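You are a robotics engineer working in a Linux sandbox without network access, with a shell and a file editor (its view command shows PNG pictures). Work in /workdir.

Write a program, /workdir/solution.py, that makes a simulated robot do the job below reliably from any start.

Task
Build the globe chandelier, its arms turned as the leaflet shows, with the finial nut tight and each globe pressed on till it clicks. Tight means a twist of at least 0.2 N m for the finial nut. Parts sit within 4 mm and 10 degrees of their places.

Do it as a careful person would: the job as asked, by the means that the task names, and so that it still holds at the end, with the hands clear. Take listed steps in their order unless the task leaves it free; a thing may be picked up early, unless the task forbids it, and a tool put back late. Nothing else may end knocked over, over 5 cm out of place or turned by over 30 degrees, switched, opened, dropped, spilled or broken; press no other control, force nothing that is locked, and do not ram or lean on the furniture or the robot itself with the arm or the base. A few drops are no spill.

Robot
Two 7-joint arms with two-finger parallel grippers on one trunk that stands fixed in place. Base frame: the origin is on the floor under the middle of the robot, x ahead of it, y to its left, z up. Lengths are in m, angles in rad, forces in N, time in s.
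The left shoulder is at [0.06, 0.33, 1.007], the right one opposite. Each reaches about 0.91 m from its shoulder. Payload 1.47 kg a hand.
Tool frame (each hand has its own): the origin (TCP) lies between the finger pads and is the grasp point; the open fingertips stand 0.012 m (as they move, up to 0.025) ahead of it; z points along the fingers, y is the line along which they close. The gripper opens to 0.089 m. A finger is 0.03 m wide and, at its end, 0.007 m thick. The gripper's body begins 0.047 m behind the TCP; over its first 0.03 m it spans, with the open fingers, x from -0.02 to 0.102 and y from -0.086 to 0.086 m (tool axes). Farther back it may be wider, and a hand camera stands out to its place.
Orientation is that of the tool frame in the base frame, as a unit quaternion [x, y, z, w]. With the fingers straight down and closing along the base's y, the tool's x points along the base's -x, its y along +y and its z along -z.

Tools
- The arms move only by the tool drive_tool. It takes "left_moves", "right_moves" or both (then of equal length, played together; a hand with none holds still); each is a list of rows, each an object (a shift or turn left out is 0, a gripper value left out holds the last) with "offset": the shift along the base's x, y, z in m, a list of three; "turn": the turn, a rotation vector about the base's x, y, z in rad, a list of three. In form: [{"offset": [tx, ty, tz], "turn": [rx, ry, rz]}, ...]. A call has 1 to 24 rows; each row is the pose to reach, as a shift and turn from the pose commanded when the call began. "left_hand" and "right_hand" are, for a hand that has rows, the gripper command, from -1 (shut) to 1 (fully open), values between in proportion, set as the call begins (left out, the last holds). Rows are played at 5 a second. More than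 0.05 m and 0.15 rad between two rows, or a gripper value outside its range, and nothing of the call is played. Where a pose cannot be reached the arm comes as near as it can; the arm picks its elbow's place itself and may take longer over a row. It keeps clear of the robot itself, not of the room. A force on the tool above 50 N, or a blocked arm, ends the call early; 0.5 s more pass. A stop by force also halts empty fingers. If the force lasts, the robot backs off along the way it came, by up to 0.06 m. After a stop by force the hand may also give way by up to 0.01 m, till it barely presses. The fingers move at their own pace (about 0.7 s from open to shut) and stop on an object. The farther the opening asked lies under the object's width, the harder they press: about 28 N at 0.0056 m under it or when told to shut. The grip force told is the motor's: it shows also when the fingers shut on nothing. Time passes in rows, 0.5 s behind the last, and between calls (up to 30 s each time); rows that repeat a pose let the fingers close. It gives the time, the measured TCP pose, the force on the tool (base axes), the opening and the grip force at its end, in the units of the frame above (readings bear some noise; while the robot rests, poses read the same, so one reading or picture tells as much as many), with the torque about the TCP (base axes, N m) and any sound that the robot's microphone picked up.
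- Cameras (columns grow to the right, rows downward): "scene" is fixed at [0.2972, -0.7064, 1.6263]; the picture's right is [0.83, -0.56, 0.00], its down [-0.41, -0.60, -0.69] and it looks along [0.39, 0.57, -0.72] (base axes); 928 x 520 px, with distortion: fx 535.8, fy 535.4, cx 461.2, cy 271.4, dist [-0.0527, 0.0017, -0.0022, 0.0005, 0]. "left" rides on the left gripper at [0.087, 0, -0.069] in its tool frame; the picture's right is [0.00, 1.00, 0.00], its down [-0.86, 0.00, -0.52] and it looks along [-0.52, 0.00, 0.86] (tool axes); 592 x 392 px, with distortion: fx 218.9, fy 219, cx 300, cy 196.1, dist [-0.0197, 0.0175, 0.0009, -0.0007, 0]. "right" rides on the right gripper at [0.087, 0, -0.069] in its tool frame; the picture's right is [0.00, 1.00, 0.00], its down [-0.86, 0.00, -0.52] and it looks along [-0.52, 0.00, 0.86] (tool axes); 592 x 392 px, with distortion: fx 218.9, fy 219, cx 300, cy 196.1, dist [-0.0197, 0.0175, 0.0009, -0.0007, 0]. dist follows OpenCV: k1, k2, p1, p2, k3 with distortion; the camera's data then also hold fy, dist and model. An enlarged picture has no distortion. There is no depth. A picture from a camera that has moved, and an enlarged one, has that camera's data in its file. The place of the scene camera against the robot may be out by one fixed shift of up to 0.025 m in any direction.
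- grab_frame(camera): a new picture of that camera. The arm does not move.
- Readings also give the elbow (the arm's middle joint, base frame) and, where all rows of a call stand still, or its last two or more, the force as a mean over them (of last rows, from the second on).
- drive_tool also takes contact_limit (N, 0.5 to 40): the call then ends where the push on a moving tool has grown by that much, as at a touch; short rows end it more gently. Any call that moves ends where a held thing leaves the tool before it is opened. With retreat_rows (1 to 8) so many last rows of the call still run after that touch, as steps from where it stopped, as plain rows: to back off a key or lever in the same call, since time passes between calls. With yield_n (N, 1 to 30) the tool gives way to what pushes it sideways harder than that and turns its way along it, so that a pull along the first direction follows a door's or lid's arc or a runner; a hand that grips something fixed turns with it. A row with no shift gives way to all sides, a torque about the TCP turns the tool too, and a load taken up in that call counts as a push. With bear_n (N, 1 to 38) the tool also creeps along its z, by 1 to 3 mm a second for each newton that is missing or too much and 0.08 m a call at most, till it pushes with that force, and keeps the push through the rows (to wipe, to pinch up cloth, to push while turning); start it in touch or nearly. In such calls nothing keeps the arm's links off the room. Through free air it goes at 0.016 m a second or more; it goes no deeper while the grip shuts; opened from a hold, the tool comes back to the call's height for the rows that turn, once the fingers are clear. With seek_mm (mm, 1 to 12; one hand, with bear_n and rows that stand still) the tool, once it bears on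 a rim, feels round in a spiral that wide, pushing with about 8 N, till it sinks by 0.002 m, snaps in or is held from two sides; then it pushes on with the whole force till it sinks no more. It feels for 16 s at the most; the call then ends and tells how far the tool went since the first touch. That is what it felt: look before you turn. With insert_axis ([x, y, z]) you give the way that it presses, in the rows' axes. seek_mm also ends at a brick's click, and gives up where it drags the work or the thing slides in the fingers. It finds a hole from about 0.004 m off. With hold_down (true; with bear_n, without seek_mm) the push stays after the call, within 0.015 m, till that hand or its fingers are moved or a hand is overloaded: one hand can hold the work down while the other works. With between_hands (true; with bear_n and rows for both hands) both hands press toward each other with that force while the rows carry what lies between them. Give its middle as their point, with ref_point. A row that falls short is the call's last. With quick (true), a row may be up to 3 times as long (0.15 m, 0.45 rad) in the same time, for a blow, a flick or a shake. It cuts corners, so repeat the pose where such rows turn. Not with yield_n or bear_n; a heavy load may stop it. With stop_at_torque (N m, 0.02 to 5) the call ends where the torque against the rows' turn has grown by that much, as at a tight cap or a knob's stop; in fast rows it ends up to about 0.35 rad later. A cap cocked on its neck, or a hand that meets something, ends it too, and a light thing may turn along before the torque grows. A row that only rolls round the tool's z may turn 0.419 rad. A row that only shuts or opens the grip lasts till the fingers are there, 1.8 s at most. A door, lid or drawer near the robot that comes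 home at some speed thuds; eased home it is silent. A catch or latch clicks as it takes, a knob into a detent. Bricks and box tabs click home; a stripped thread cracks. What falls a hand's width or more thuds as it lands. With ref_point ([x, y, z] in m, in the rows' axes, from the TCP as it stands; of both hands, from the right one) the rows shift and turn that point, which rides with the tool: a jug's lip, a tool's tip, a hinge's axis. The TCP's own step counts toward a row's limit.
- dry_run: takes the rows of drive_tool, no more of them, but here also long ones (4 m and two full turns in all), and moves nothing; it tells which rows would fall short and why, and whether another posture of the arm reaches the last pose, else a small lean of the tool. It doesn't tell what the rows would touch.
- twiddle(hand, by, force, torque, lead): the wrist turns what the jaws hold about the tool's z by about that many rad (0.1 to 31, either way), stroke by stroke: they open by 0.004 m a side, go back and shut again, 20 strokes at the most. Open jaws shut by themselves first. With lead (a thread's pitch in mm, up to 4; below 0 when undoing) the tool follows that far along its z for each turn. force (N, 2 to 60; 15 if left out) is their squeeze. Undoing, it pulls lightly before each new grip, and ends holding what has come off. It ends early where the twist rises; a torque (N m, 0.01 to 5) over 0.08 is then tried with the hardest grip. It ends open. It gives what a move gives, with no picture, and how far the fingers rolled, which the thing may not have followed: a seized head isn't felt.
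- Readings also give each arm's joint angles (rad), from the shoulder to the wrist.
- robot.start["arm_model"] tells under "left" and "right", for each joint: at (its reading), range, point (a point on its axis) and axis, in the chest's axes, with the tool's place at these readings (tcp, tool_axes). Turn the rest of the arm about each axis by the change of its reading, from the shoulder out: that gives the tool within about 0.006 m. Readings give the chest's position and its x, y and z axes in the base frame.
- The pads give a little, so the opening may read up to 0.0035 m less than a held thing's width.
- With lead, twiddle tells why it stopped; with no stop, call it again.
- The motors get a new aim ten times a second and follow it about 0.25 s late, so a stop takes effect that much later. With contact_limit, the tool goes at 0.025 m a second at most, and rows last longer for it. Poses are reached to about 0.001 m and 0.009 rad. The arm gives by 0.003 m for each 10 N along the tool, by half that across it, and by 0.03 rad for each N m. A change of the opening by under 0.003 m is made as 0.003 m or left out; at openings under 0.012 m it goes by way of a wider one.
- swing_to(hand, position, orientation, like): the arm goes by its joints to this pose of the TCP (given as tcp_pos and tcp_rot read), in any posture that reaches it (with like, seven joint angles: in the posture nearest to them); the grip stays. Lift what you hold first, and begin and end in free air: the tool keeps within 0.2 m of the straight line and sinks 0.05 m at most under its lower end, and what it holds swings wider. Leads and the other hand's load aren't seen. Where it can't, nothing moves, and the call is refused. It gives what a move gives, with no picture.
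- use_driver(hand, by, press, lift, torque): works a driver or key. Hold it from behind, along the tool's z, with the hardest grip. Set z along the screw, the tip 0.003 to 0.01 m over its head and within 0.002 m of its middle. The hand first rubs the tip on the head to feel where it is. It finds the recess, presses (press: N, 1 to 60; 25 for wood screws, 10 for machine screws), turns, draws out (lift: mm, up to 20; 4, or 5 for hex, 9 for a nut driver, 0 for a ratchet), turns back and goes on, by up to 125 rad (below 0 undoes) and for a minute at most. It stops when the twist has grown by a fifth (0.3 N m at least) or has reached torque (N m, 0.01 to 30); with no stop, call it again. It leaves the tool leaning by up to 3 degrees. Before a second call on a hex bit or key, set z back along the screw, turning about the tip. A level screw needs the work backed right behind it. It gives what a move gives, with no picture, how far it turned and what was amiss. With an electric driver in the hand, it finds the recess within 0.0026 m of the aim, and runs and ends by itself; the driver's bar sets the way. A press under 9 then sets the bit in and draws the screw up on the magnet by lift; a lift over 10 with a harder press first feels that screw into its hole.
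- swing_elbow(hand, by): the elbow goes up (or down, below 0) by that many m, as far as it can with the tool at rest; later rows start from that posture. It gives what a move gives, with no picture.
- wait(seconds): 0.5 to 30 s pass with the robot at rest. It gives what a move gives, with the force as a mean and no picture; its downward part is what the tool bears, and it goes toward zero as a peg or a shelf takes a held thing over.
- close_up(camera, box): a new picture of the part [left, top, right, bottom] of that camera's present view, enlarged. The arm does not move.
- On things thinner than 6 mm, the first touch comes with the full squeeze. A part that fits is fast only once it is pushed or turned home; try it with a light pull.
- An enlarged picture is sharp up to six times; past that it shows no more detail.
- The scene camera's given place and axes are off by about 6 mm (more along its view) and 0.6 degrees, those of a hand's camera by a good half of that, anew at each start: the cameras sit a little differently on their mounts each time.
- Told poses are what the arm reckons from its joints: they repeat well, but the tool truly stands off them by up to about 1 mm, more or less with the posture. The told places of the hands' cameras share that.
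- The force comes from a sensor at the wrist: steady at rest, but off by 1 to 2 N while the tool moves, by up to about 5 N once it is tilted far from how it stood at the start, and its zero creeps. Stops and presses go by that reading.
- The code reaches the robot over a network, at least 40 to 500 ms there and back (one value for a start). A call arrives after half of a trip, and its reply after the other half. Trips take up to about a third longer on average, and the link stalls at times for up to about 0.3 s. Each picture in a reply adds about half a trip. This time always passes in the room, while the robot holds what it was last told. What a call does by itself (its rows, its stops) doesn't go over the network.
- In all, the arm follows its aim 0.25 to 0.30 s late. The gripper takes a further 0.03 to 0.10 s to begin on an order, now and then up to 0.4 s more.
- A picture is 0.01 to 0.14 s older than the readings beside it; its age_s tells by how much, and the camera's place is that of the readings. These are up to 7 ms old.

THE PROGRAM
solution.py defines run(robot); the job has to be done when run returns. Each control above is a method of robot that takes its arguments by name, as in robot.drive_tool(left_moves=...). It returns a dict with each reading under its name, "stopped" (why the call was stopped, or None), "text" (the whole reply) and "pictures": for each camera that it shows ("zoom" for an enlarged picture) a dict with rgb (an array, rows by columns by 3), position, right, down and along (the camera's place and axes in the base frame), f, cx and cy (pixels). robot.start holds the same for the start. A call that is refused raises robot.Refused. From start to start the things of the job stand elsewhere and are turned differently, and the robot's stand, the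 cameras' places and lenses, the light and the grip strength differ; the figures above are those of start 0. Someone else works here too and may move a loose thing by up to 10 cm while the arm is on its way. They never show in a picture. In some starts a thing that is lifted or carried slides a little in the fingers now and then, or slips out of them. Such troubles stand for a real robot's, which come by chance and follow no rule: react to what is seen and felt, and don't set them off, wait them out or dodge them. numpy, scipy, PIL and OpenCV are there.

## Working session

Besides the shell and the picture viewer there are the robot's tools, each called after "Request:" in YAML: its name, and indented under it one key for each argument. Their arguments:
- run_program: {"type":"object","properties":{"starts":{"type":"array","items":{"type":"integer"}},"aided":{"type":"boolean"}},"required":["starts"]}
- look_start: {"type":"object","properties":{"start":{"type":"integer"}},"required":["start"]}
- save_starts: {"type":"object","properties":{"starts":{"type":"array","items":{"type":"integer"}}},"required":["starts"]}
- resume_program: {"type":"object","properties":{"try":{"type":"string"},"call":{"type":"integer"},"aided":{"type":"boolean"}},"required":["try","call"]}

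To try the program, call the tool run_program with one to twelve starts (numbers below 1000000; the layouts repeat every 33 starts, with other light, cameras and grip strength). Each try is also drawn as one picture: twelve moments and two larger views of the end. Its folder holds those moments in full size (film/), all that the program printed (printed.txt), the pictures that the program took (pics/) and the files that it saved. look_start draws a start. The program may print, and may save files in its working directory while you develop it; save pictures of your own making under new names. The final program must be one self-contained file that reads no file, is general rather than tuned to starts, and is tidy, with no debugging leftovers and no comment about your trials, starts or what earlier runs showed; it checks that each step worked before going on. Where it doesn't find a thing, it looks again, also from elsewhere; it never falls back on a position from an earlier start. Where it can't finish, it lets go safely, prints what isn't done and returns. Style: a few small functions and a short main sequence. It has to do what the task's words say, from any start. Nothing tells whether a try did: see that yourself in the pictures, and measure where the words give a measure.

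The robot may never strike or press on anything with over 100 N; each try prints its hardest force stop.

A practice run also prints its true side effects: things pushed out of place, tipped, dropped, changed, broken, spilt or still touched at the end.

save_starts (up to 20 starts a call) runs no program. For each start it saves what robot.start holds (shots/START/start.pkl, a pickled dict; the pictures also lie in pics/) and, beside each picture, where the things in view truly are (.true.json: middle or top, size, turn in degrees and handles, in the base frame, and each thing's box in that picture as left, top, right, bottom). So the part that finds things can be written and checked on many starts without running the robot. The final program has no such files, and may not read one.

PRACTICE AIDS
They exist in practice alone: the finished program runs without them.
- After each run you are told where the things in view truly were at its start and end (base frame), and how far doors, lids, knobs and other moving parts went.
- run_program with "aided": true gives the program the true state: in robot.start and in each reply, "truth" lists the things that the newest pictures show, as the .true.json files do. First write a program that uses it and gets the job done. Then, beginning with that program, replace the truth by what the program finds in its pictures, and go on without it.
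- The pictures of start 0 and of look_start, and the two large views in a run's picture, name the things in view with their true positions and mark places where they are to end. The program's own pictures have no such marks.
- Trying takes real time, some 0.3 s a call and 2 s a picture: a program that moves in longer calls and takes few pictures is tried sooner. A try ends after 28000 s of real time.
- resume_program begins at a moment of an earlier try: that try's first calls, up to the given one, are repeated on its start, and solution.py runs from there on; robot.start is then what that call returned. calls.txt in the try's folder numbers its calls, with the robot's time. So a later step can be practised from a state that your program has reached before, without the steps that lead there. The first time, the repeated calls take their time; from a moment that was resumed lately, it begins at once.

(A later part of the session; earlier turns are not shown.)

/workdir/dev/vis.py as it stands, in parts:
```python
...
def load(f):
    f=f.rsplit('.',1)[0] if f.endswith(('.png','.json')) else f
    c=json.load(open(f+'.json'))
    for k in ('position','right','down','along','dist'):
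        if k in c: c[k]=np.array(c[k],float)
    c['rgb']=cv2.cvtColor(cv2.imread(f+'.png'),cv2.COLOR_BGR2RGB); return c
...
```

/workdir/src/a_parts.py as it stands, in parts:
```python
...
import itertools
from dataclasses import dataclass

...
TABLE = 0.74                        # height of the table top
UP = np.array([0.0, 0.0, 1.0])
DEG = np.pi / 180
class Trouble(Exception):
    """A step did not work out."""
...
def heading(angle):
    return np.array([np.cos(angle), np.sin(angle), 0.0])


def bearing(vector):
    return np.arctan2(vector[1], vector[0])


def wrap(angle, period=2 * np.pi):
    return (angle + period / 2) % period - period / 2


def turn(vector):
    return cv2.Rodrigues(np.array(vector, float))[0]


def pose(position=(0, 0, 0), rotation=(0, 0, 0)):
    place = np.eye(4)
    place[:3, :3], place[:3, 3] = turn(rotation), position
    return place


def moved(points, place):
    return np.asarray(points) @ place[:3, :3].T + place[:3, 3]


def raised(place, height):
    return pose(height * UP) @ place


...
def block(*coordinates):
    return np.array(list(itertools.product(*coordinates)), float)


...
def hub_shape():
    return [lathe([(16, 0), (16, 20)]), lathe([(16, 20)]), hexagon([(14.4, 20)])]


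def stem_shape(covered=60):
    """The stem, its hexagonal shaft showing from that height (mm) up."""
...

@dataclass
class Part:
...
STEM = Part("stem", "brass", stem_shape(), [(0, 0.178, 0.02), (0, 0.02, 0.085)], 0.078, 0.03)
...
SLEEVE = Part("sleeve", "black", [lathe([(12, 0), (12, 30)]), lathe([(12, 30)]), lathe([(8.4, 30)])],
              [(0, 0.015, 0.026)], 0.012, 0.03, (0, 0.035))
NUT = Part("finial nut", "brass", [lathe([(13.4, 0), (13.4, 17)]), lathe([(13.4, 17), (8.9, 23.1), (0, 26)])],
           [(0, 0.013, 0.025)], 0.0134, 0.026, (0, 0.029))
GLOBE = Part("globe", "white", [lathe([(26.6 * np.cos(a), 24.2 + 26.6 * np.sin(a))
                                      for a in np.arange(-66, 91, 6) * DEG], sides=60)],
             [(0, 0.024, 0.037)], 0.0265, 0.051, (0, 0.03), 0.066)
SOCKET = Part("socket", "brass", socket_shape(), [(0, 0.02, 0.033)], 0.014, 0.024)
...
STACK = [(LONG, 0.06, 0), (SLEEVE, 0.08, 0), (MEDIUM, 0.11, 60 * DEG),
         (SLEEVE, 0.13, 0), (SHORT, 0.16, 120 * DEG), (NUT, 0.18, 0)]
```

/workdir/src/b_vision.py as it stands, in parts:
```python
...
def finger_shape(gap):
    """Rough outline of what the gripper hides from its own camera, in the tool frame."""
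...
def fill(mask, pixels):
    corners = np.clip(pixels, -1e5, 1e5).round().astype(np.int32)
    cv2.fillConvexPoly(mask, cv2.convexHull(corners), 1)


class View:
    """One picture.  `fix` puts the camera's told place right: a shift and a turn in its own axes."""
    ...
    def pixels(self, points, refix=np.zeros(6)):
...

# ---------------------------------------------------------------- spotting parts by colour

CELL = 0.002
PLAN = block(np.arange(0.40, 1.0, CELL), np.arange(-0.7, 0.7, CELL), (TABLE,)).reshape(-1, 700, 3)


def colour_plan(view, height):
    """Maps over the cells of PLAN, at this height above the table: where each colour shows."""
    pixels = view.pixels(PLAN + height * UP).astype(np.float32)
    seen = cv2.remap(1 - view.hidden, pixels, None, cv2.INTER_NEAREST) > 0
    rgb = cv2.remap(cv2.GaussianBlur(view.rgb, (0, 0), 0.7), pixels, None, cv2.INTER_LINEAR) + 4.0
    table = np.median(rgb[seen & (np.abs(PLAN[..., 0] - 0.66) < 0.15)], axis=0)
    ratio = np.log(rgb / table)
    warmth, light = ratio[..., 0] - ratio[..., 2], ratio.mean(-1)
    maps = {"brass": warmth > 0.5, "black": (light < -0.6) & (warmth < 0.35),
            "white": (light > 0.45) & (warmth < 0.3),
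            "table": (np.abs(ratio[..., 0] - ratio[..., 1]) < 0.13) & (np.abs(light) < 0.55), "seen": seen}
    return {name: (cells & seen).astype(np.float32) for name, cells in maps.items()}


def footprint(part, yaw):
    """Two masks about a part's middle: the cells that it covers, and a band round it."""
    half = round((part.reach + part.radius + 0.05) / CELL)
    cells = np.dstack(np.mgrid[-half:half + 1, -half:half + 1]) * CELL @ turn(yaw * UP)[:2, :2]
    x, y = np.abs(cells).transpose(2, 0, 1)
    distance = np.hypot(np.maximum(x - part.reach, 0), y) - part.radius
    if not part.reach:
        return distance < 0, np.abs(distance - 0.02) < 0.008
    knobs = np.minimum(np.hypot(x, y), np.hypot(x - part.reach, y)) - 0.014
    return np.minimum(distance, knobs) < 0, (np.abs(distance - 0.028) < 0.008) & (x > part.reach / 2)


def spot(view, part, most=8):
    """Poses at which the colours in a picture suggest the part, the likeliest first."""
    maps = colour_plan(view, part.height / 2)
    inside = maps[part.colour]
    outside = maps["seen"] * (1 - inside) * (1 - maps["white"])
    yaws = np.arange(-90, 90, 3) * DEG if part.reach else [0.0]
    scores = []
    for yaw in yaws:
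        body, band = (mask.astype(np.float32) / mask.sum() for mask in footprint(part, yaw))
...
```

```bash
cd /workdir && python - <<'EOF'
s=open('src/b_vision.py').read()
i=s.index('# ---------------------------------------------------------------- spotting parts by colour')
s=s[:i]+'''# ---------------------------------------------------------------- spotting parts by colour

CELL = 0.002
PLAN = block(np.arange(0.40, 1.0, CELL), np.arange(-0.7, 0.7, CELL), (TABLE,)).reshape(-1, 700, 3)


def on_plan(view, image, height):
    """An image of the view's size, as it falls on the cells of PLAN at this height over the table."""
    return cv2.remap(image, view.pixels(PLAN + height * UP).astype(np.float32), None, cv2.INTER_LINEAR)


def colour_plan(view, part):
    """Two maps over PLAN: where the part's colour shows, and the bare ground that it may stand on."""
    seen = on_plan(view, 1 - view.hidden, part.height / 2) > 0
    rgb = on_plan(view, cv2.GaussianBlur(view.rgb, (0, 0), 0.7), part.height / 2) + 4.0
    ratio = np.log(rgb / np.median(rgb[seen & (np.abs(PLAN[..., 0] - 0.66) < 0.15)], axis=0))
    warmth, light = ratio[..., 0] - ratio[..., 2], ratio.mean(-1)
    coloured = {"brass": warmth > 0.5, "black": (light < -0.6) & (warmth < 0.35),
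                "white": (light > 0.45) & (warmth < 0.3)}[part.colour]
    table = (np.abs(ratio[..., 0] - ratio[..., 1]) < 0.13) & (np.abs(light) < 0.6)
    ground = (table | (part is GLOBE)) & ~coloured
    return (coloured & seen).astype(np.float32), (ground & seen).astype(np.float32)


def footprint(part, yaw):
    """Two masks about a part's middle: the cells that it covers, and a band round it."""
    half = round((part.reach + part.radius + 0.05) / CELL)
    cells = np.dstack(np.mgrid[-half:half + 1, -half:half + 1]) * CELL @ turn(yaw * UP)[:2, :2]
    x, y = np.abs(cells).transpose(2, 0, 1)
    distance = np.hypot(np.maximum(x - part.reach, 0), y) - part.radius
    if not part.reach:
        return distance < 0, np.abs(distance - 0.02) < 0.008
    knobs = np.minimum(np.hypot(x, y), np.hypot(x - part.reach, y)) - 0.014
    return np.minimum(distance, knobs) < 0, (np.abs(distance - 0.028) < 0.008) & (x > part.reach)


def spot(view, part):
    """Poses at which the colours in a picture suggest the part, the likeliest first."""
    coloured, ground = colour_plan(view, part)
    yaws = np.arange(-90, 90, 3) * DEG if part.reach else [0.0]
    scores = []
    for yaw in yaws:
        body, band = (mask.astype(np.float32) / mask.sum() for mask in footprint(part, yaw))
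        scores.append(cv2.filter2D(coloured, -1, body) * cv2.filter2D(ground, -1, band))
    turned, score = np.argmax(scores, 0), cv2.GaussianBlur(np.max(scores, 0), (0, 0), 1 if part.reach else 3)
    peaks = np.argwhere((score >= cv2.dilate(score, np.ones((21, 21)))) & (score > max(0.2, score.max() / 2)))
    peaks = sorted(map(tuple, peaks), key=lambda cell: -score[cell])[:6]
    return [pose(PLAN[cell], yaws[turned[cell]] * UP) for cell in peaks]


def room_plan(view, part, place):
    """Map over PLAN of the distance to the nearest thing other than the part itself."""
    own = np.zeros_like(view.hidden)
    for piece in part.shape:
        fill(own, view.pixels(moved(piece, place)))
    own = cv2.dilate(on_plan(view, own, part.height / 2), np.ones((7, 7)))
    free = cv2.medianBlur(own | (colour_plan(view, part)[1] > 0), 5)
    return cv2.distanceTransform(free, cv2.DIST_L2, 5) * CELL


def room_at(room, points):
    cells = np.clip(((points - PLAN[0, 0]) / CELL)[..., :2].round().astype(int), 0, np.array(room.shape) - 1)
    return room[cells[..., 0], cells[..., 1]]


'''
open('src/b_vision.py','w').write(s)
EOF
cat > src/c_hand.py <<'EOF'
# ---------------------------------------------------------------- the hands

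CAMERA = pose((0.087, 0, -0.069), (0, -31 * DEG, 0)) @ pose(rotation=90 * DEG * UP)     # in the tool frame
TRAVEL = 1.0                # height at which a hand and its load clear the chandelier


def tool_pose(position, yaw, lean=0.0):
    """Fingers down with the camera behind them, as seen along `yaw`; a lean points them ahead."""
    return pose(position, yaw * UP) @ pose(rotation=(0, np.pi - lean, 0))


def attitude(tool):
    """A tool's lean from upright (as a rotation vector) and its yaw."""
    lean = np.cross(-UP, tool[:3, 2])
    lean *= np.arctan2(norm(lean), -tool[2, 2]) / (norm(lean) + 1e-12)
    return lean, bearing(-turn(-lean) @ tool[:3, 0])


class Hand:
    def __init__(self, robot, side):
        self.robot, self.side, self.sign = robot, side, 1 if side == "left" else -1
        self.shoulder = np.array([0.06, 0.33 * self.sign, 1.007])
        self.lens = robot.start["pictures"][side]
        self.fix = np.zeros(6)
        self.load, self.hold = None, None       # the part in the fingers and its pose in the tool frame
        self.note(robot.start)

    def note(self, reply):
        position, rotation, self.force, self.gap, self.joints = (
            np.array(reply[f"{self.side}_{key}"])
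            for key in ("tcp_pos", "tcp_rot", "contact_force", "finger_gap", "joint angles"))
        self.place = pose(position, Rotation.from_quat(rotation).as_rotvec())
        self.clicked = "snap" in reply["text"]
        return reply["stopped"]

    def drive(self, rows, **options):
        return self.note(self.robot.drive_tool(**{f"{self.side}_moves": rows}, **options))

    def grip(self, opening):
        self.drive([{"offset": [0, 0, 0]}], **{f"{self.side}_hand": min(opening / 0.089, 1) * 2 - 1})

    def release(self, opening):
        self.grip(opening)
        self.load = None

    def shift(self, offset):
        """Move the aim by this much; against a firm thing that changes the push."""
        count = int(norm(offset) / 0.01) + 1
        return self.drive([{"offset": list(offset * (k + 1) / count)} for k in range(count)])

    def move(self, goal, step=0.035, spin=None, **options):
        """Go straight to a tool pose, turning the short way or by `spin`.  Returns why it stopped early."""
        start, (lean, yaw), (end_lean, end_yaw) = self.place, attitude(self.place), attitude(goal)
        spin = wrap(end_yaw - yaw) if spin is None else spin
        way = goal[:3, 3] - start[:3, 3]
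        count = int(max(norm(way) / step, (abs(spin) + norm(end_lean - lean)) / 0.14)) + 1
        path = [(start[:3, 3] + s * way, turn(lean + s * (end_lean - lean)) @ tool_pose(UP, yaw + s * spin)[:3, :3])
                for s in np.linspace(0, 1, count + 1)]
        for k in range(0, count, 22):
            origin, axes = path[k]
            stopped = self.drive([{"offset": list(p - origin), "turn": list(Rotation.from_matrix(r @ axes.T).as_rotvec())}
                                  for p, r in path[k + 1:k + 23]], **options)
            if stopped:
                return stopped

    def is_at(self, goal):
        return norm(self.place[:3, 3] - goal[:3, 3]) < 0.004 and norm(self.place[:3, :3] - goal[:3, :3]) < 0.05

    def go(self, goal, **options):
        stopped = self.move(goal, **options)
        if stopped:
            raise Trouble(f"the {self.side} hand was stopped: {stopped}")

    def distance(self, point):
        """Level distance from the shoulder."""
        return norm((point - self.shoulder)[..., :2], axis=-1)

    def twist(self, tool):
        """Roughly the wrist joint's angle at this pose, from its end stop."""
        return self.sign * (attitude(tool)[1] - bearing(tool[:3, 3] - self.shoulder))

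    def aloft(self, tool, height):
        """The pose above this one at travelling height, drawn in as far as the arm's reach needs."""
        high = raised(tool, max(height - tool[2, 3], 0))
        wrist = moved((0, 0, -0.247), high)
        excess = self.distance(wrist) - 0.076 - np.sqrt(0.635 ** 2 - (wrist - self.shoulder)[2] ** 2)
        return pose(-max(excess, 0) * heading(bearing(wrist - self.shoulder))) @ high

    def travel(self, goal, height=TRAVEL):
        """Go up, across and down to a pose, turning the way that keeps the wrist off its stop."""
        if self.place[2, 3] < height - 0.005:
            self.go(self.aloft(self.place, height))
        over, joint = self.aloft(goal, height), self.joints[6] + np.pi
        now = joint + wrap(self.twist(self.place) - joint)
        then = (self.twist(goal) + 10 * DEG) % (2 * np.pi) - 10 * DEG
        short = wrap(attitude(goal)[1] - attitude(self.place)[1])
        self.go(over, spin=short + 2 * np.pi * round((self.sign * (then - now) - short) / (2 * np.pi)))
        if not self.is_at(over):
            self.swing(over)
        if not self.is_at(goal):
            self.go(goal)

    def swing(self, goal):
        try:
            self.note(self.robot.swing_to(hand=self.side, position=list(goal[:3, 3]),
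                                          orientation=list(Rotation.from_matrix(goal[:3, :3]).as_quat())))
        except self.robot.Refused as refusal:
            raise Trouble(f"the {self.side} hand can't get there: {refusal}")

    def park(self):
        self.travel(tool_pose((0.46, 0.36 * self.sign, 1.03), 45 * DEG * self.sign), 1.03)

    def view(self, picture, blind=()):
        fingers = [moved(piece, self.place) for piece in finger_shape(self.gap)]
        return View(picture, self.fix, fingers + list(blind))

    def overview(self, blind):
        return self.view(self.robot.grab_frame(camera=self.side)["pictures"][self.side], blind)

    def close_ups(self, part, place, margin):
        """Enlarged pictures of a part's marks, as far as they lie in the camera's field."""
        lens, views = self.lens, []
        held = [moved(piece, self.place @ self.hold) for piece in self.load.shape] if self.load not in (None, part) else []
        for x, z, radius in part.marks:
            point = moved((x, 0, z), inv(self.place @ CAMERA) @ place)
            depth = max(point[2], 0.01)
            middle = point[:2] / depth * lens["f"] + (lens["cx"], lens["cy"])
            half = (radius + margin) * norm(point) / depth ** 2 * lens["f"] * np.array([1.4, 1])
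            box = np.clip([middle - half, middle + half], 0, lens["rgb"].shape[1::-1]).astype(int)
            if point[2] > 0.03 and np.all(box[1] - box[0] > 0.8 * half):
                reply = self.robot.close_up(camera=self.side, box=box.ravel().tolist())
                views.append(self.view(reply["pictures"]["zoom"], held))
        return views

    def measure(self, part, place, span, spread):
        """The part's pose near `place`, or None if it isn't seen there."""
        place, match = fit(self.close_ups(part, place, max(span[:3])), part.shape, place, span, spread)
        return place if match > part.match else None


EOF
cat > src/d_steps.py <<'EOF'
# ---------------------------------------------------------------- the chandelier

SPOT = pose((0.57, -0.05, TABLE), 100 * DEG * UP)     # where both hands reach it; x along the long arm


class Chandelier:
    """The stem's pose and the parts that are on it, each with its pose on the stem."""

    def __init__(self):
        self.place, self.parts = None, []

    def pieces(self):
        if self.place is None:
            return []
        return [moved(piece, self.place @ seat) for part, seat in [(STEM, pose())] + self.parts for piece in part.shape]

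    def core(self):
        """The stem with the hubs, sleeves and nut that are on it."""
        stacked = [(part, seat) for part, seat in self.parts if part is not GLOBE]
        top = max([0.06] + [seat[2, 3] + part.height for part, seat in stacked])
        rings = [moved(piece, seat) for part, seat in stacked for piece in (hub_shape() if part.reach else part.shape)]
        return replace(STEM, shape=stem_shape(top * 1000) + rings)

    def check(self, hand):
        """Measure where it stands."""
        place = hand.measure(self.core(), self.place, (0.008, 0.008), (0.003, 0.003, 0.0007, 0, 0, 1.5 * DEG))
        if place is None:
            raise Trouble("the stem is not where it stood")
        self.place = pose((*place[:2, 3], TABLE), bearing(place[:3, 0]) * UP)
        return place


# ---------------------------------------------------------------- finding and picking up

def lookouts(hand, part):
    """Tool poses from which to look over the table, the most promising first."""
    home = 0.1 if part is STEM else 0.33
    return [tool_pose((x, y * hand.sign, 1.03), yaw * DEG * hand.sign, lean * DEG)
            for x, y, yaw, lean in ((0.61, home, 15, 10), (0.6, 0.5, 45, 0), (0.58, 0.08, 15, 10),
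                                    (0.62, 0.33, 110, 0), (0.55, 0.3, 180, 0))]


def find(hand, part, chandelier):
    """Look for a loose part.  Returns its pose and a map of the room round it."""
    for lookout in lookouts(hand, part):
        hand.travel(lookout)
        view = hand.overview(chandelier.pieces())
        guesses = spot(view, part)
        if part is GLOBE:
            guesses.sort(key=lambda guess: -guess[1, 3])
        for guess in guesses:
            span = (0.018, 0.018, 0, 0, 0, 4 * DEG if part.reach else 0)
            spread = (0.02, 0.02, 0.008 if part is GLOBE else 0.002, 0, 0, 5 * span[5])
            place = hand.measure(part, guess, span, spread)
            if place is not None:
                return place, room_plan(view, part, place)
    raise Trouble(f"the {part.name} is nowhere to be seen")


def grip_pose(part, place, lean=0.0):
    """The tool pose that holds a part; the camera lies on the side of the part's -x."""
    x, z = part.grip
    return place @ tool_pose((x, 0, z - 0.012 + 0.011 * abs(np.sin(lean))), 0, lean) @ pose((0, 0, -0.012))


def turned_for_room(part, place, room, yaws):
    """The pose of a round part, turned to the first of the yaws that leaves the fingers most room."""
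    fingers = block((-0.015, 0, 0.015), np.outer((-1, 1), part.opening / 2 + np.array([0.004, 0.014])).ravel(), (0,))
    options = [pose(place[:3, 3], yaw * UP) for yaw in yaws]
    return max(options, key=lambda option: np.minimum(room_at(room, moved(fingers, option)), 0.02).sum())


def take(hand, part, place, lean=0.0):
    """Come down on a part, shut the fingers on it and lift it clear."""
    hand.release(part.opening)
    hand.travel(pose(0.02 * place[:3, 0]) @ grip_pose(part, place, lean) @ pose((0, 0, -0.08)))
    span = (0.008, 0.008, 0, 0, 0, 2 * DEG if part.reach else 0)
    place = hand.measure(part, place, span, (0.005, 0.005, 0.001, 0, 0, 2 * span[5]))
    if place is None:
        raise Trouble(f"the {part.name} has been moved")
    grasp = grip_pose(part, place, lean)
    hand.go(grasp @ pose((0, 0, -0.05)))
    if not hand.move(grasp, contact_limit=5):
        hand.grip(0)
        hand.load, hand.hold = part, inv(hand.place) @ place
        if holds(hand):
            hand.move(raised(hand.place, 0.08), step=0.015)
    if not holds(hand):
        hand.release(part.opening)
        hand.go(grasp @ pose((0, 0, -0.08)))
        raise Trouble(f"the {part.name} is not in the fingers")


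def holds(hand):
    return hand.load is not None and abs(hand.gap - 2 * hand.load.radius) < 0.004


def set_down(hand, position):
    """Stand the held part on the table."""
    part, held = hand.load, hand.place @ hand.hold
    goal = pose(position - held[:3, 3]) @ hand.place
    hand.go(raised(goal, hand.place[2, 3] - goal[2, 3]))
    hand.go(raised(goal, 0.015))
    hand.move(raised(goal, -0.003), step=0.003, contact_limit=3)
    hand.release(part.opening)
    hand.go(hand.place @ pose((0, 0, -0.08)))


def fetch(hand, part, place, room):
    """Bring a part that lies too far out for an upright grip to a free place nearer by."""
    outward = bearing(place[:3, 3] - hand.shoulder)
    if part.reach:
        part, place = replace(part, grip=(0, 0.0275), radius=0.016, opening=0.055), place @ pose(rotation=np.pi * UP)
    else:
        place = turned_for_room(part, place, room, outward + np.array([180, 160, 200, 140, 220]) * DEG)
    spine = np.outer(np.linspace(-1, 1, 15) * part.reach, place[:3, 0])
    clear = np.minimum(room_at(room, PLAN[..., None, :] + spine).min(-1), 0.055)
    cost = norm(PLAN - place[:3, 3], axis=-1) - 20 * clear + (hand.distance(PLAN) > 0.67) * 10
    take(hand, part, place, -30 * DEG)
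    set_down(hand, PLAN.reshape(-1, 3)[cost.argmin()])


def pick_up(hand, part, chandelier):
    for _ in range(3):
        place, room = find(hand, part, chandelier)
        if not part.reach:
            yaws = (90, 120, 60, 150, 30) if part is GLOBE else (-90, -60, -75, -45, -30, 90, 60, 75, 45, 30)
            place = turned_for_room(part, place, room, np.array(yaws) * DEG)
        if hand.distance(grip_pose(part, place)[:3, 3]) < 0.7:
            return take(hand, part, place)
        fetch(hand, part, place, room)
    raise Trouble(f"the {part.name} is out of reach")


# ---------------------------------------------------------------- the steps

def bring_stem(hand, chandelier):
    """Slide the stem, which is too heavy to lift, to where both hands reach all of it."""
    stem, _ = find(hand, STEM, chandelier)
    stem = hand.measure(STEM, stem, (0.004, 0.004, 0, 0, 0, 30 * DEG), (0.005, 0.005, 0.002, 0, 0, 1))
    hand.release(0.05)
    for back in (0.1, 0.06):
        if stem is None:
            raise Trouble("the stem has been moved")
        yaw = wrap(bearing(stem[:3, 1]) + 5 * DEG, 60 * DEG) - 5 * DEG
        grasp = tool_pose((*stem[:2, 3], TABLE + 0.11), yaw, 50 * DEG)
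        if back == 0.1:
            hand.travel(grasp @ pose((0, 0, -back)))
            stem = hand.measure(STEM, stem, (0.008, 0.008, 0, 0, 0, 30 * DEG), (0.005, 0.005, 0.002, 0, 0, 1))
    hand.go(grasp @ pose((0, 0, -0.06)))
    unloaded = hand.force[2]
    if not hand.move(grasp, contact_limit=6):
        hand.grip(0)
    if abs(hand.gap - 0.0145) < 0.003:
        lift = 0.0
        while unloaded - hand.force[2] < 9 and lift < 0.015:
            hand.shift(0.0015 * UP)
            lift += 0.0015
        goal = tool_pose((*SPOT[:2, 3], hand.place[2, 3]), bearing(-SPOT[:3, 1]), 50 * DEG)
        hand.move(goal, step=0.008)
        hand.shift(-lift * UP)
    arrived = norm((hand.place - SPOT)[:2, 3]) < 0.01
    hand.release(0.05)
    hand.go(hand.place @ pose((0, 0, -0.08)))
    stem = hand.measure(STEM, SPOT, (0.01, 0.01, 0, 0, 0, 12 * DEG), (0.005, 0.005, 0.002, 0, 0, 0.2))
    if stem is None or not arrived:
        raise Trouble("the stem did not come along")
    chandelier.place = pose((*stem[:2, 3], TABLE), bearing(stem[:3, 0]) * UP)


def calibrate(hand, chandelier):
    """Find how the camera sits on the hand by rolling the wrist above the bare stem."""
    stem, views = chandelier.place, []
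    outward = bearing(stem[:3, 3] - hand.shoulder)
    position = stem[:3, 3] + (TRAVEL - TABLE) * UP - 0.04 * heading(outward)
    hand.release(0.089)
    for twist in (45, 135, 225, 315):
        hand.travel(tool_pose(position, outward + twist * DEG * hand.sign))
        views += hand.close_ups(STEM, stem, 0.008)
    spread = [0.005, 0.005, 0, 0.003, 0.003, 0.1] + [0.003] * 3 + [0.007] * 3
    x, _ = refine(views, STEM.shape[:1], stem, np.zeros(12), spread, (10, 6, 3, 2))
    x, match = refine(views, STEM.shape, stem, x, spread, (8, 5, 3, 2, 1.5, 1.5))
    if match < STEM.match:
        raise Trouble("the stem is not where it stood")
    hand.fix = hand.fix + x[6:]
    chandelier.place = pose(moved(x[:3], stem), (bearing(stem[:3, 0]) + x[5]) * UP)
    hand.park()


def check_hold(hand):
    """Measure how the part sits in the fingers."""
    part, swivel = hand.load, 0 if hand.load is GLOBE else 1
    spread = (0.003, 0.0005, 0.002, 0.5 * DEG * swivel, 3 * DEG * swivel, 0.5 * DEG if part.reach else 0)
    span = (0.006, 0, 0.006, 0, 5 * DEG if part.reach else 0)
    place = hand.measure(part, hand.place @ hand.hold, span, spread) if holds(hand) else None
    if place is None:
        raise Trouble(f"the {part.name} does not sit right in the fingers")
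    hand.hold = inv(hand.place) @ place


def look_past_load(hand, hover):
    """Carry the part near its hovering pose, to where it doesn't hide what lies under that."""
    tool = hover @ inv(hand.hold)
    yaw = attitude(tool)[1]
    sides = (0.045, -0.045) if hand.load.reach else (0,)
    spots = [hover[:3, 3] + 0.03 * heading(yaw) + side * heading(yaw + np.pi / 2) for side in sides]
    hand.travel(tool_pose((*min(spots, key=hand.distance)[:2], tool[2, 3] + 0.012), yaw))


def lower(hand, hover, depth):
    """Lower the held part from its hovering pose till it touches or is that deep.  Returns the depth."""
    start = hover @ inv(hand.hold)
    hand.go(start)
    hand.go(start)
    hand.move(raised(start, -depth), step=0.004, contact_limit=5)
    return start[2, 3] - hand.place[2, 3]


def stack(hand, chandelier, part, height, angle):
    """Put an arm, a sleeve or the nut on the stem."""
    if hand.load is not part:
        pick_up(hand, part, chandelier)
    angle = angle + np.pi if part.reach else -np.pi
    look_past_load(hand, chandelier.place @ pose(0.195 * UP, angle * UP))
    stem = chandelier.check(hand)
    check_hold(hand)
    hover, seat = (stem @ pose(z * UP, angle * UP) for z in (0.195, height))
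    depth = min(0.195 - height + 0.002, 0.09 if part is SLEEVE else 1)
    reached = lower(hand, hover, depth)
    if reached < (0.0065 if part is NUT else depth - 0.005):
        hand.go(hover @ inv(hand.hold))
        raise Trouble(f"the {part.name} did not go on")
    if part is NUT:
        tighten(hand)
    hand.release(part.opening)
    hand.go(raised(hand.place, TRAVEL - hand.place[2, 3]))
    place = hand.measure(part, seat, (0, 0, 0.008, 0, 0, 3 * DEG if part.reach else 0),
                         (0.0005, 0.0005, 0.005, 0, 0, 4 * DEG if part.reach else 0))
    if place is None or abs(place[2, 3] - seat[2, 3]) > 0.003:
        raise Trouble(f"the {part.name} is not on its seat")
    chandelier.parts.append((part, inv(stem) @ place))
    hand.park()


def tighten(hand):
    for _ in range(6):
        if hand.note(hand.robot.twiddle(hand=hand.side, by=31, force=15, torque=0.4, lead=1.25)):
            return
    raise Trouble("the finial nut does not get tight")


def sockets(chandelier):
    """Poses of the six sockets on the stem, lowest first, each with its x toward the stem."""
    return [seat @ pose(rotation=side * UP) @ pose((-part.reach, 0, 0))
            for part, seat in chandelier.parts if part.reach for side in (0, np.pi)]


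def set_globe(hand, chandelier, socket):
    """Stand a globe on the peg of a socket."""
    if hand.load is not GLOBE:
        pick_up(hand, GLOBE, chandelier)
    place = chandelier.place @ socket
    if abs(wrap(hand.twist(grip_pose(GLOBE, place)))) < 25 * DEG:
        place = place @ pose(rotation=-45 * DEG * UP)
    look_past_load(hand, raised(place, 0.046))
    place = hand.measure(SOCKET, place, (0.012, 0.012), (0.008, 0.008, 0.001))
    if place is None:
        raise Trouble("the socket is not where it was")
    check_hold(hand)
    hover = raised(place, 0.046)
    if lower(hand, hover, 0.02) < 0.008:
        hand.go(hover @ inv(hand.hold))
        raise Trouble("the globe did not go on")
    hand.release(GLOBE.opening)
    hand.go(raised(hand.place, 0.05))
    if hand.measure(GLOBE, raised(place, 0.027), (0, 0, 0.01), (0.001, 0.001, 0.008)) is None:
        raise Trouble("the globe is not on its peg")
    chandelier.parts.append((GLOBE, inv(chandelier.place) @ raised(place, 0.024)))


def touch_globe(hand, globe):
    """Rest the shut fingertips on top of a globe."""
    top = globe[:3, 3] + (GLOBE.height + 0.025) * UP
    tool = tool_pose(top, bearing(top - hand.shoulder) + 90 * DEG * hand.sign)
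    hand.release(0)
    hand.travel(raised(tool, 0.014), 1.015)
    hand.move(raised(tool, -0.003), step=0.003, contact_limit=3)


def press_globe(hand):
    """Push on till the globe clicks."""
    rest, pushed = hand.force[2], 0.0
    while not hand.clicked and hand.force[2] - rest < 38 and pushed < 0.04:
        hand.shift(-0.002 * UP)
        pushed += 0.002
    clicked = hand.clicked
    hand.shift((pushed - 0.004) * UP)
    return clicked


def press_globes(left, right, chandelier):
    globes = [chandelier.place @ seat for part, seat in chandelier.parts if part is GLOBE]
    for hand, globe in zip((left, right), globes):
        touch_globe(hand, globe)
    left.shift(-0.004 * UP)
    print("click", press_globe(right), press_globe(left))
    left.shift(0.02 * UP)
    right.shift(0.02 * UP)
    left.park()
    for globe in globes[2:]:
        touch_globe(right, globe)
        print("click", press_globe(right))
        right.shift(0.015 * UP)


def persist(step, *arguments):
    for tries_left in range(5, -1, -1):
        try:
            return step(*arguments)
        except Trouble as trouble:
            print("trouble:", trouble)
            hand = arguments[0]
            if hand.load and not holds(hand):
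                hand.release(hand.load.opening)
            if not tries_left:
                raise


def run(robot):
    left, right, chandelier = Hand(robot, "left"), Hand(robot, "right"), Chandelier()
    try:
        right.park()
        persist(bring_stem, left, chandelier)
        for hand in (left, right):
            persist(calibrate, hand, chandelier)
        for part, height, angle in STACK:
            persist(stack, left if part.reach else right, chandelier, part, height, angle)
        for socket in sockets(chandelier):
            persist(set_globe, right, chandelier, socket)
        press_globes(left, right, chandelier)
        right.park()
    except Trouble as trouble:
        print("Not done:", trouble)
EOF
sed -i 's/^from dataclasses import dataclass$/from dataclasses import dataclass, replace/; s/^@dataclass$/@dataclass(eq=False)/; s/^    reach: float = 0.0      # from an arm.s hub to its sockets/&\n    match: float = 0.45     # share of the outline that must lie on edges for the part to count as seen/' src/a_parts.py
cat > dev/wrap.py <<'EOF'


# ---- development wrapper
import builtins, pickle, time as _time, sys as _sys, traceback as _tb
np.set_printoptions(precision=4, suppress=True, linewidth=250)
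_log = open('log.txt', 'w'); _fits = open('fits.pkl', 'wb'); _st = {'n': 0, 't': 0, 'truth': []}
def _L(*a): builtins.print('%d %.0fs' % (_st['n'], _st['t']), *a, file=_log, flush=True)
def print(*a):
    _L('PRINT', *a); builtins.print('%d %.0fs' % (_st['n'], _st['t']), *[str(x)[:110] for x in a])
def _txt(p):
    r = Rotation.from_matrix(p[:3, :3]); y = bearing(p[:3, 0]); l = np.degrees(Rotation.from_matrix(turn(-y * UP) @ p[:3, :3]).as_rotvec())
    return '(%.4f %.4f %.4f y%.1f r%.1f p%.1f)' % (*p[:3, 3], y / DEG, l[0], l[1])
class _Proxy:
    def __init__(s, r): s._r = r; s.start = r.start; s.Refused = r.Refused
    def __getattr__(s, name):
        f = getattr(s._r, name)
        def call(**k):
            _st['n'] += 1
            try: r = f(**k)
            except s.Refused as e: _L('REFUSED', name, e); raise
            _st['t'] = r.get('time_s', _st['t'])
            if r.get('pictures'):
                _st['truth'] = r.get('truth', [])
                for p in r['pictures'].values(): p['id'] = _st['n']
            else:
                h = k.get('hand') or ('left' if 'left_moves' in k else 'right'); c = _sys._getframe(1); cs = []
                while c and c.f_code.co_name not in ('persist', 'run'):
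                    if c.f_code.co_name not in ('drive', 'move', 'go', 'w'): cs.append(c.f_code.co_name)
                    c = c.f_back
                T = pose(r[h + '_tcp_pos'], Rotation.from_quat(r[h + '_tcp_rot']).as_rotvec()); l, y = attitude(T)
                ex = {a: b for a, b in r.items() if not a.startswith(('left_', 'right_', 'chest', 'text', 'truth', 'pictures', 'time_s', 'stopped', 'arm_model')) and 'joints allow' not in a}
                _L(' ', h[0], '<'.join(cs[:2]), T[:3, 3], 'y%.0f l%.1f' % (y / DEG, norm(l) / DEG), 'F', r[h + '_contact_force'], 'T', r[h + '_ft_torque'], 'g', r[h + '_finger_gap'], 'q7 %.2f' % r[h + '_joint angles'][6],
                   ('STOP ' + r['stopped'][:130]) if r['stopped'] else '', str(ex)[:260] if ex else '')
            return r
        return call
_measure, _fit, _refine, _spot, _run = Hand.measure, fit, refine, spot, run
def _dump(kind, views, *a):
    pickle.dump((kind, [({k: v for k, v in w.picture.items() if k != 'rgb'}, w.fix, cv2.imencode('.png', w.hidden)[1]) for w in views], *a), _fits); _fits.flush()
def fit(views, shape, place, span, spread):
    out = _fit(views, shape, place, span, spread); _st['last'] = out; _st['ids'] = [v.picture['id'] for v in views]
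    _dump('fit', views, _st.get('name'), [p.astype('f') for p in shape], place, span, spread, out); return out
def _m(self, part, place, span, spread):
    who = _sys._getframe(1).f_code.co_name; _st['name'] = (part.name, who)
    out = _measure(self, part, place, span, spread); p, q = _st['last']; key = {'long arm': 'long', 'medium arm': 'medium', 'short arm': 'short', 'finial nut': 'nut'}.get(part.name, part.name)
    ts = [t for t in _st['truth'] if key in t['name']]; tr = ''
    if ts:
        t = min(ts, key=lambda t: norm(np.array(t['centre']) - p[:3, 3])); tr = 'truth %s z%.3f y%.0f t%s' % (t['centre'][:2], t['foot_top_z'][0], t['yaw'], t['tilt'])
    _L('FIT', who, part.name, _st['ids'], _txt(p), 'q%.2f' % q, 'FAIL' if out is None else '', 'd', ((inv(place) @ p)[:3, 3] * 1000).round(1), tr); return out
Hand.measure = _m
def refine(views, shape, place, x, spread, widths=(5, 3, 2, 1.5, 1.5)):
    out = _refine(views, shape, place, x, spread, widths)
    if len(spread) == 12:
        _dump('cal', views, ('stem', 'cal'), [p.astype('f') for p in shape], place, x, spread, out)
        _L('CAL', [v.picture['id'] for v in views][:1], (out[0] * np.tile(np.repeat([1000, 1 / DEG], 3), 2)).round(2), 'q%.2f' % out[1])
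    return out
def spot(view, part):
    out = _spot(view, part); _dump('spot', [view], (part.name, 'spot'), out); _L('SPOT', part.name, ['%.3f %.3f %.0f' % (*p[:2, 3], bearing(p[:3, 0]) / DEG) for p in out]); return out
def run(robot):
    try: _run(_Proxy(robot))
    except Exception: _L(_tb.format_exc()); raise
EOF
cat > dev/build.sh <<'EOF'
#!/bin/bash
# build.sh [dev]
cd /workdir; cat src/*.py > solution.py; [ "$1" = dev ] && cat dev/wrap.py >> solution.py; python -m py_compile solution.py && wc -l solution.py
EOF
chmod +x dev/build.sh; dev/build.sh dev; python -c "
import solution as s, numpy as np
print(s.CAMERA.round(3)); T=s.tool_pose((0,0,0),.5,.3); print(T.round(3), s.attitude(T))"
```

```text
880 solution.py
[[ 0.    -0.857 -0.515  0.087]
 [ 1.     0.     0.     0.   ]
 [ 0.    -0.515  0.857 -0.069]
 [ 0.     0.     0.     1.   ]]
[[-0.838 -0.479  0.259  0.   ]
 [-0.458  0.878  0.142  0.   ]
 [-0.296  0.    -0.955  0.   ]
 [ 0.     0.     0.     1.   ]] (array([ 0.1438, -0.2633,  0.    ]), np.float64(0.4999999999999999))
```

```bash
cd /workdir && sed -i 's/0.09 if part is SLEEVE else 1/0.082 if part is SLEEVE else 1/' src/d_steps.py && dev/build.sh dev
```

```text
880 solution.py
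```

Request:
run_program:
  starts: [0]
  aided: true

```text
start 0: the program ran to its end; ended at 750 s after 353 calls; force stops 0; side effects: ch globe1 is still touched; picture: runs/010_start0/film.png
truly, at the start (base frame, m): chandelier stem middle [0.739, 0.041, 0.835], turned -73.0 degrees; long brass arm middle [0.69, 0.315, 0.76], turned -2.0 degrees; spacer sleeve middle [0.576, -0.455, 0.755], turned -101.0 degrees; medium brass arm middle [0.728, 0.425, 0.76], turned 7.0 degrees; spacer sleeve middle [0.71, -0.396, 0.755], turned -92.0 degrees; short brass arm middle [0.673, 0.242, 0.76], turned 8.0 degrees; opal globe middle [0.569, -0.25, 0.775], turned -90.0 degrees; opal globe middle [0.654, -0.25, 0.775], turned -90.0 degrees; opal globe middle [0.739, -0.25, 0.775], turned -90.0 degrees; opal globe middle [0.569, -0.335, 0.775], turned -90.0 degrees; opal globe middle [0.654, -0.335, 0.775], turned -90.0 degrees; opal globe middle [0.739, -0.335, 0.775], turned -90.0 degrees; finial nut middle [0.758, -0.461, 0.753], turned -103.0 degrees
truly, at the end (base frame, m): chandelier stem middle [0.574, -0.049, 0.835], turned -81.0 degrees; long brass arm middle [0.575, -0.049, 0.82], turned -81.0 degrees; spacer sleeve middle [0.574, -0.048, 0.835], turned -97.0 degrees; medium brass arm middle [0.574, -0.049, 0.87], turned -23.0 degrees; short brass arm middle [0.574, -0.049, 0.92], turned 36.0 degrees; opal globe middle [0.569, -0.25, 0.775], turned -90.0 degrees; opal globe middle [0.565, 0.035, 0.992], turned 26.0 degrees; opal globe middle [0.739, -0.25, 0.775], turned -90.0 degrees; opal globe middle [0.569, -0.335, 0.775], turned -90.0 degrees; opal globe middle [0.654, -0.335, 0.775], turned -90.0 degrees; opal globe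 middle [0.739, -0.335, 0.775], turned -90.0 degrees; finial nut middle [0.574, -0.049, 0.933], turned -114.0 degrees
73 116s trouble: the long arm is not in the fingers
99 159s trouble: the long arm did not go on
166 271s trouble: the medium arm did not go on
177 284s trouble: the medium arm did not go on
278 450s trouble: the right hand was stopped: stopped in row 5 (right hand): the held thing left the tool; the commanded pose is
301 486s trouble: the finial nut did not go on
311 497s trouble: the finial nut did not go on
343 742s trouble: the right hand can't get there: it found no way there; nothing moved
345 744s trouble: the right hand can't get there: it found no way there; nothing moved
347 745s trouble: the right hand can't get there: it found no way there; nothing moved
349 747s trouble: the right hand can't get there: it found no way there; nothing moved
351 748s trouble: the right hand can't get there: it found no way there; nothing moved
353 750s trouble: the right hand can't get there: it found no way there; nothing moved
353 750s Not done: the right hand can't get there: it found no way there; nothing moved
```

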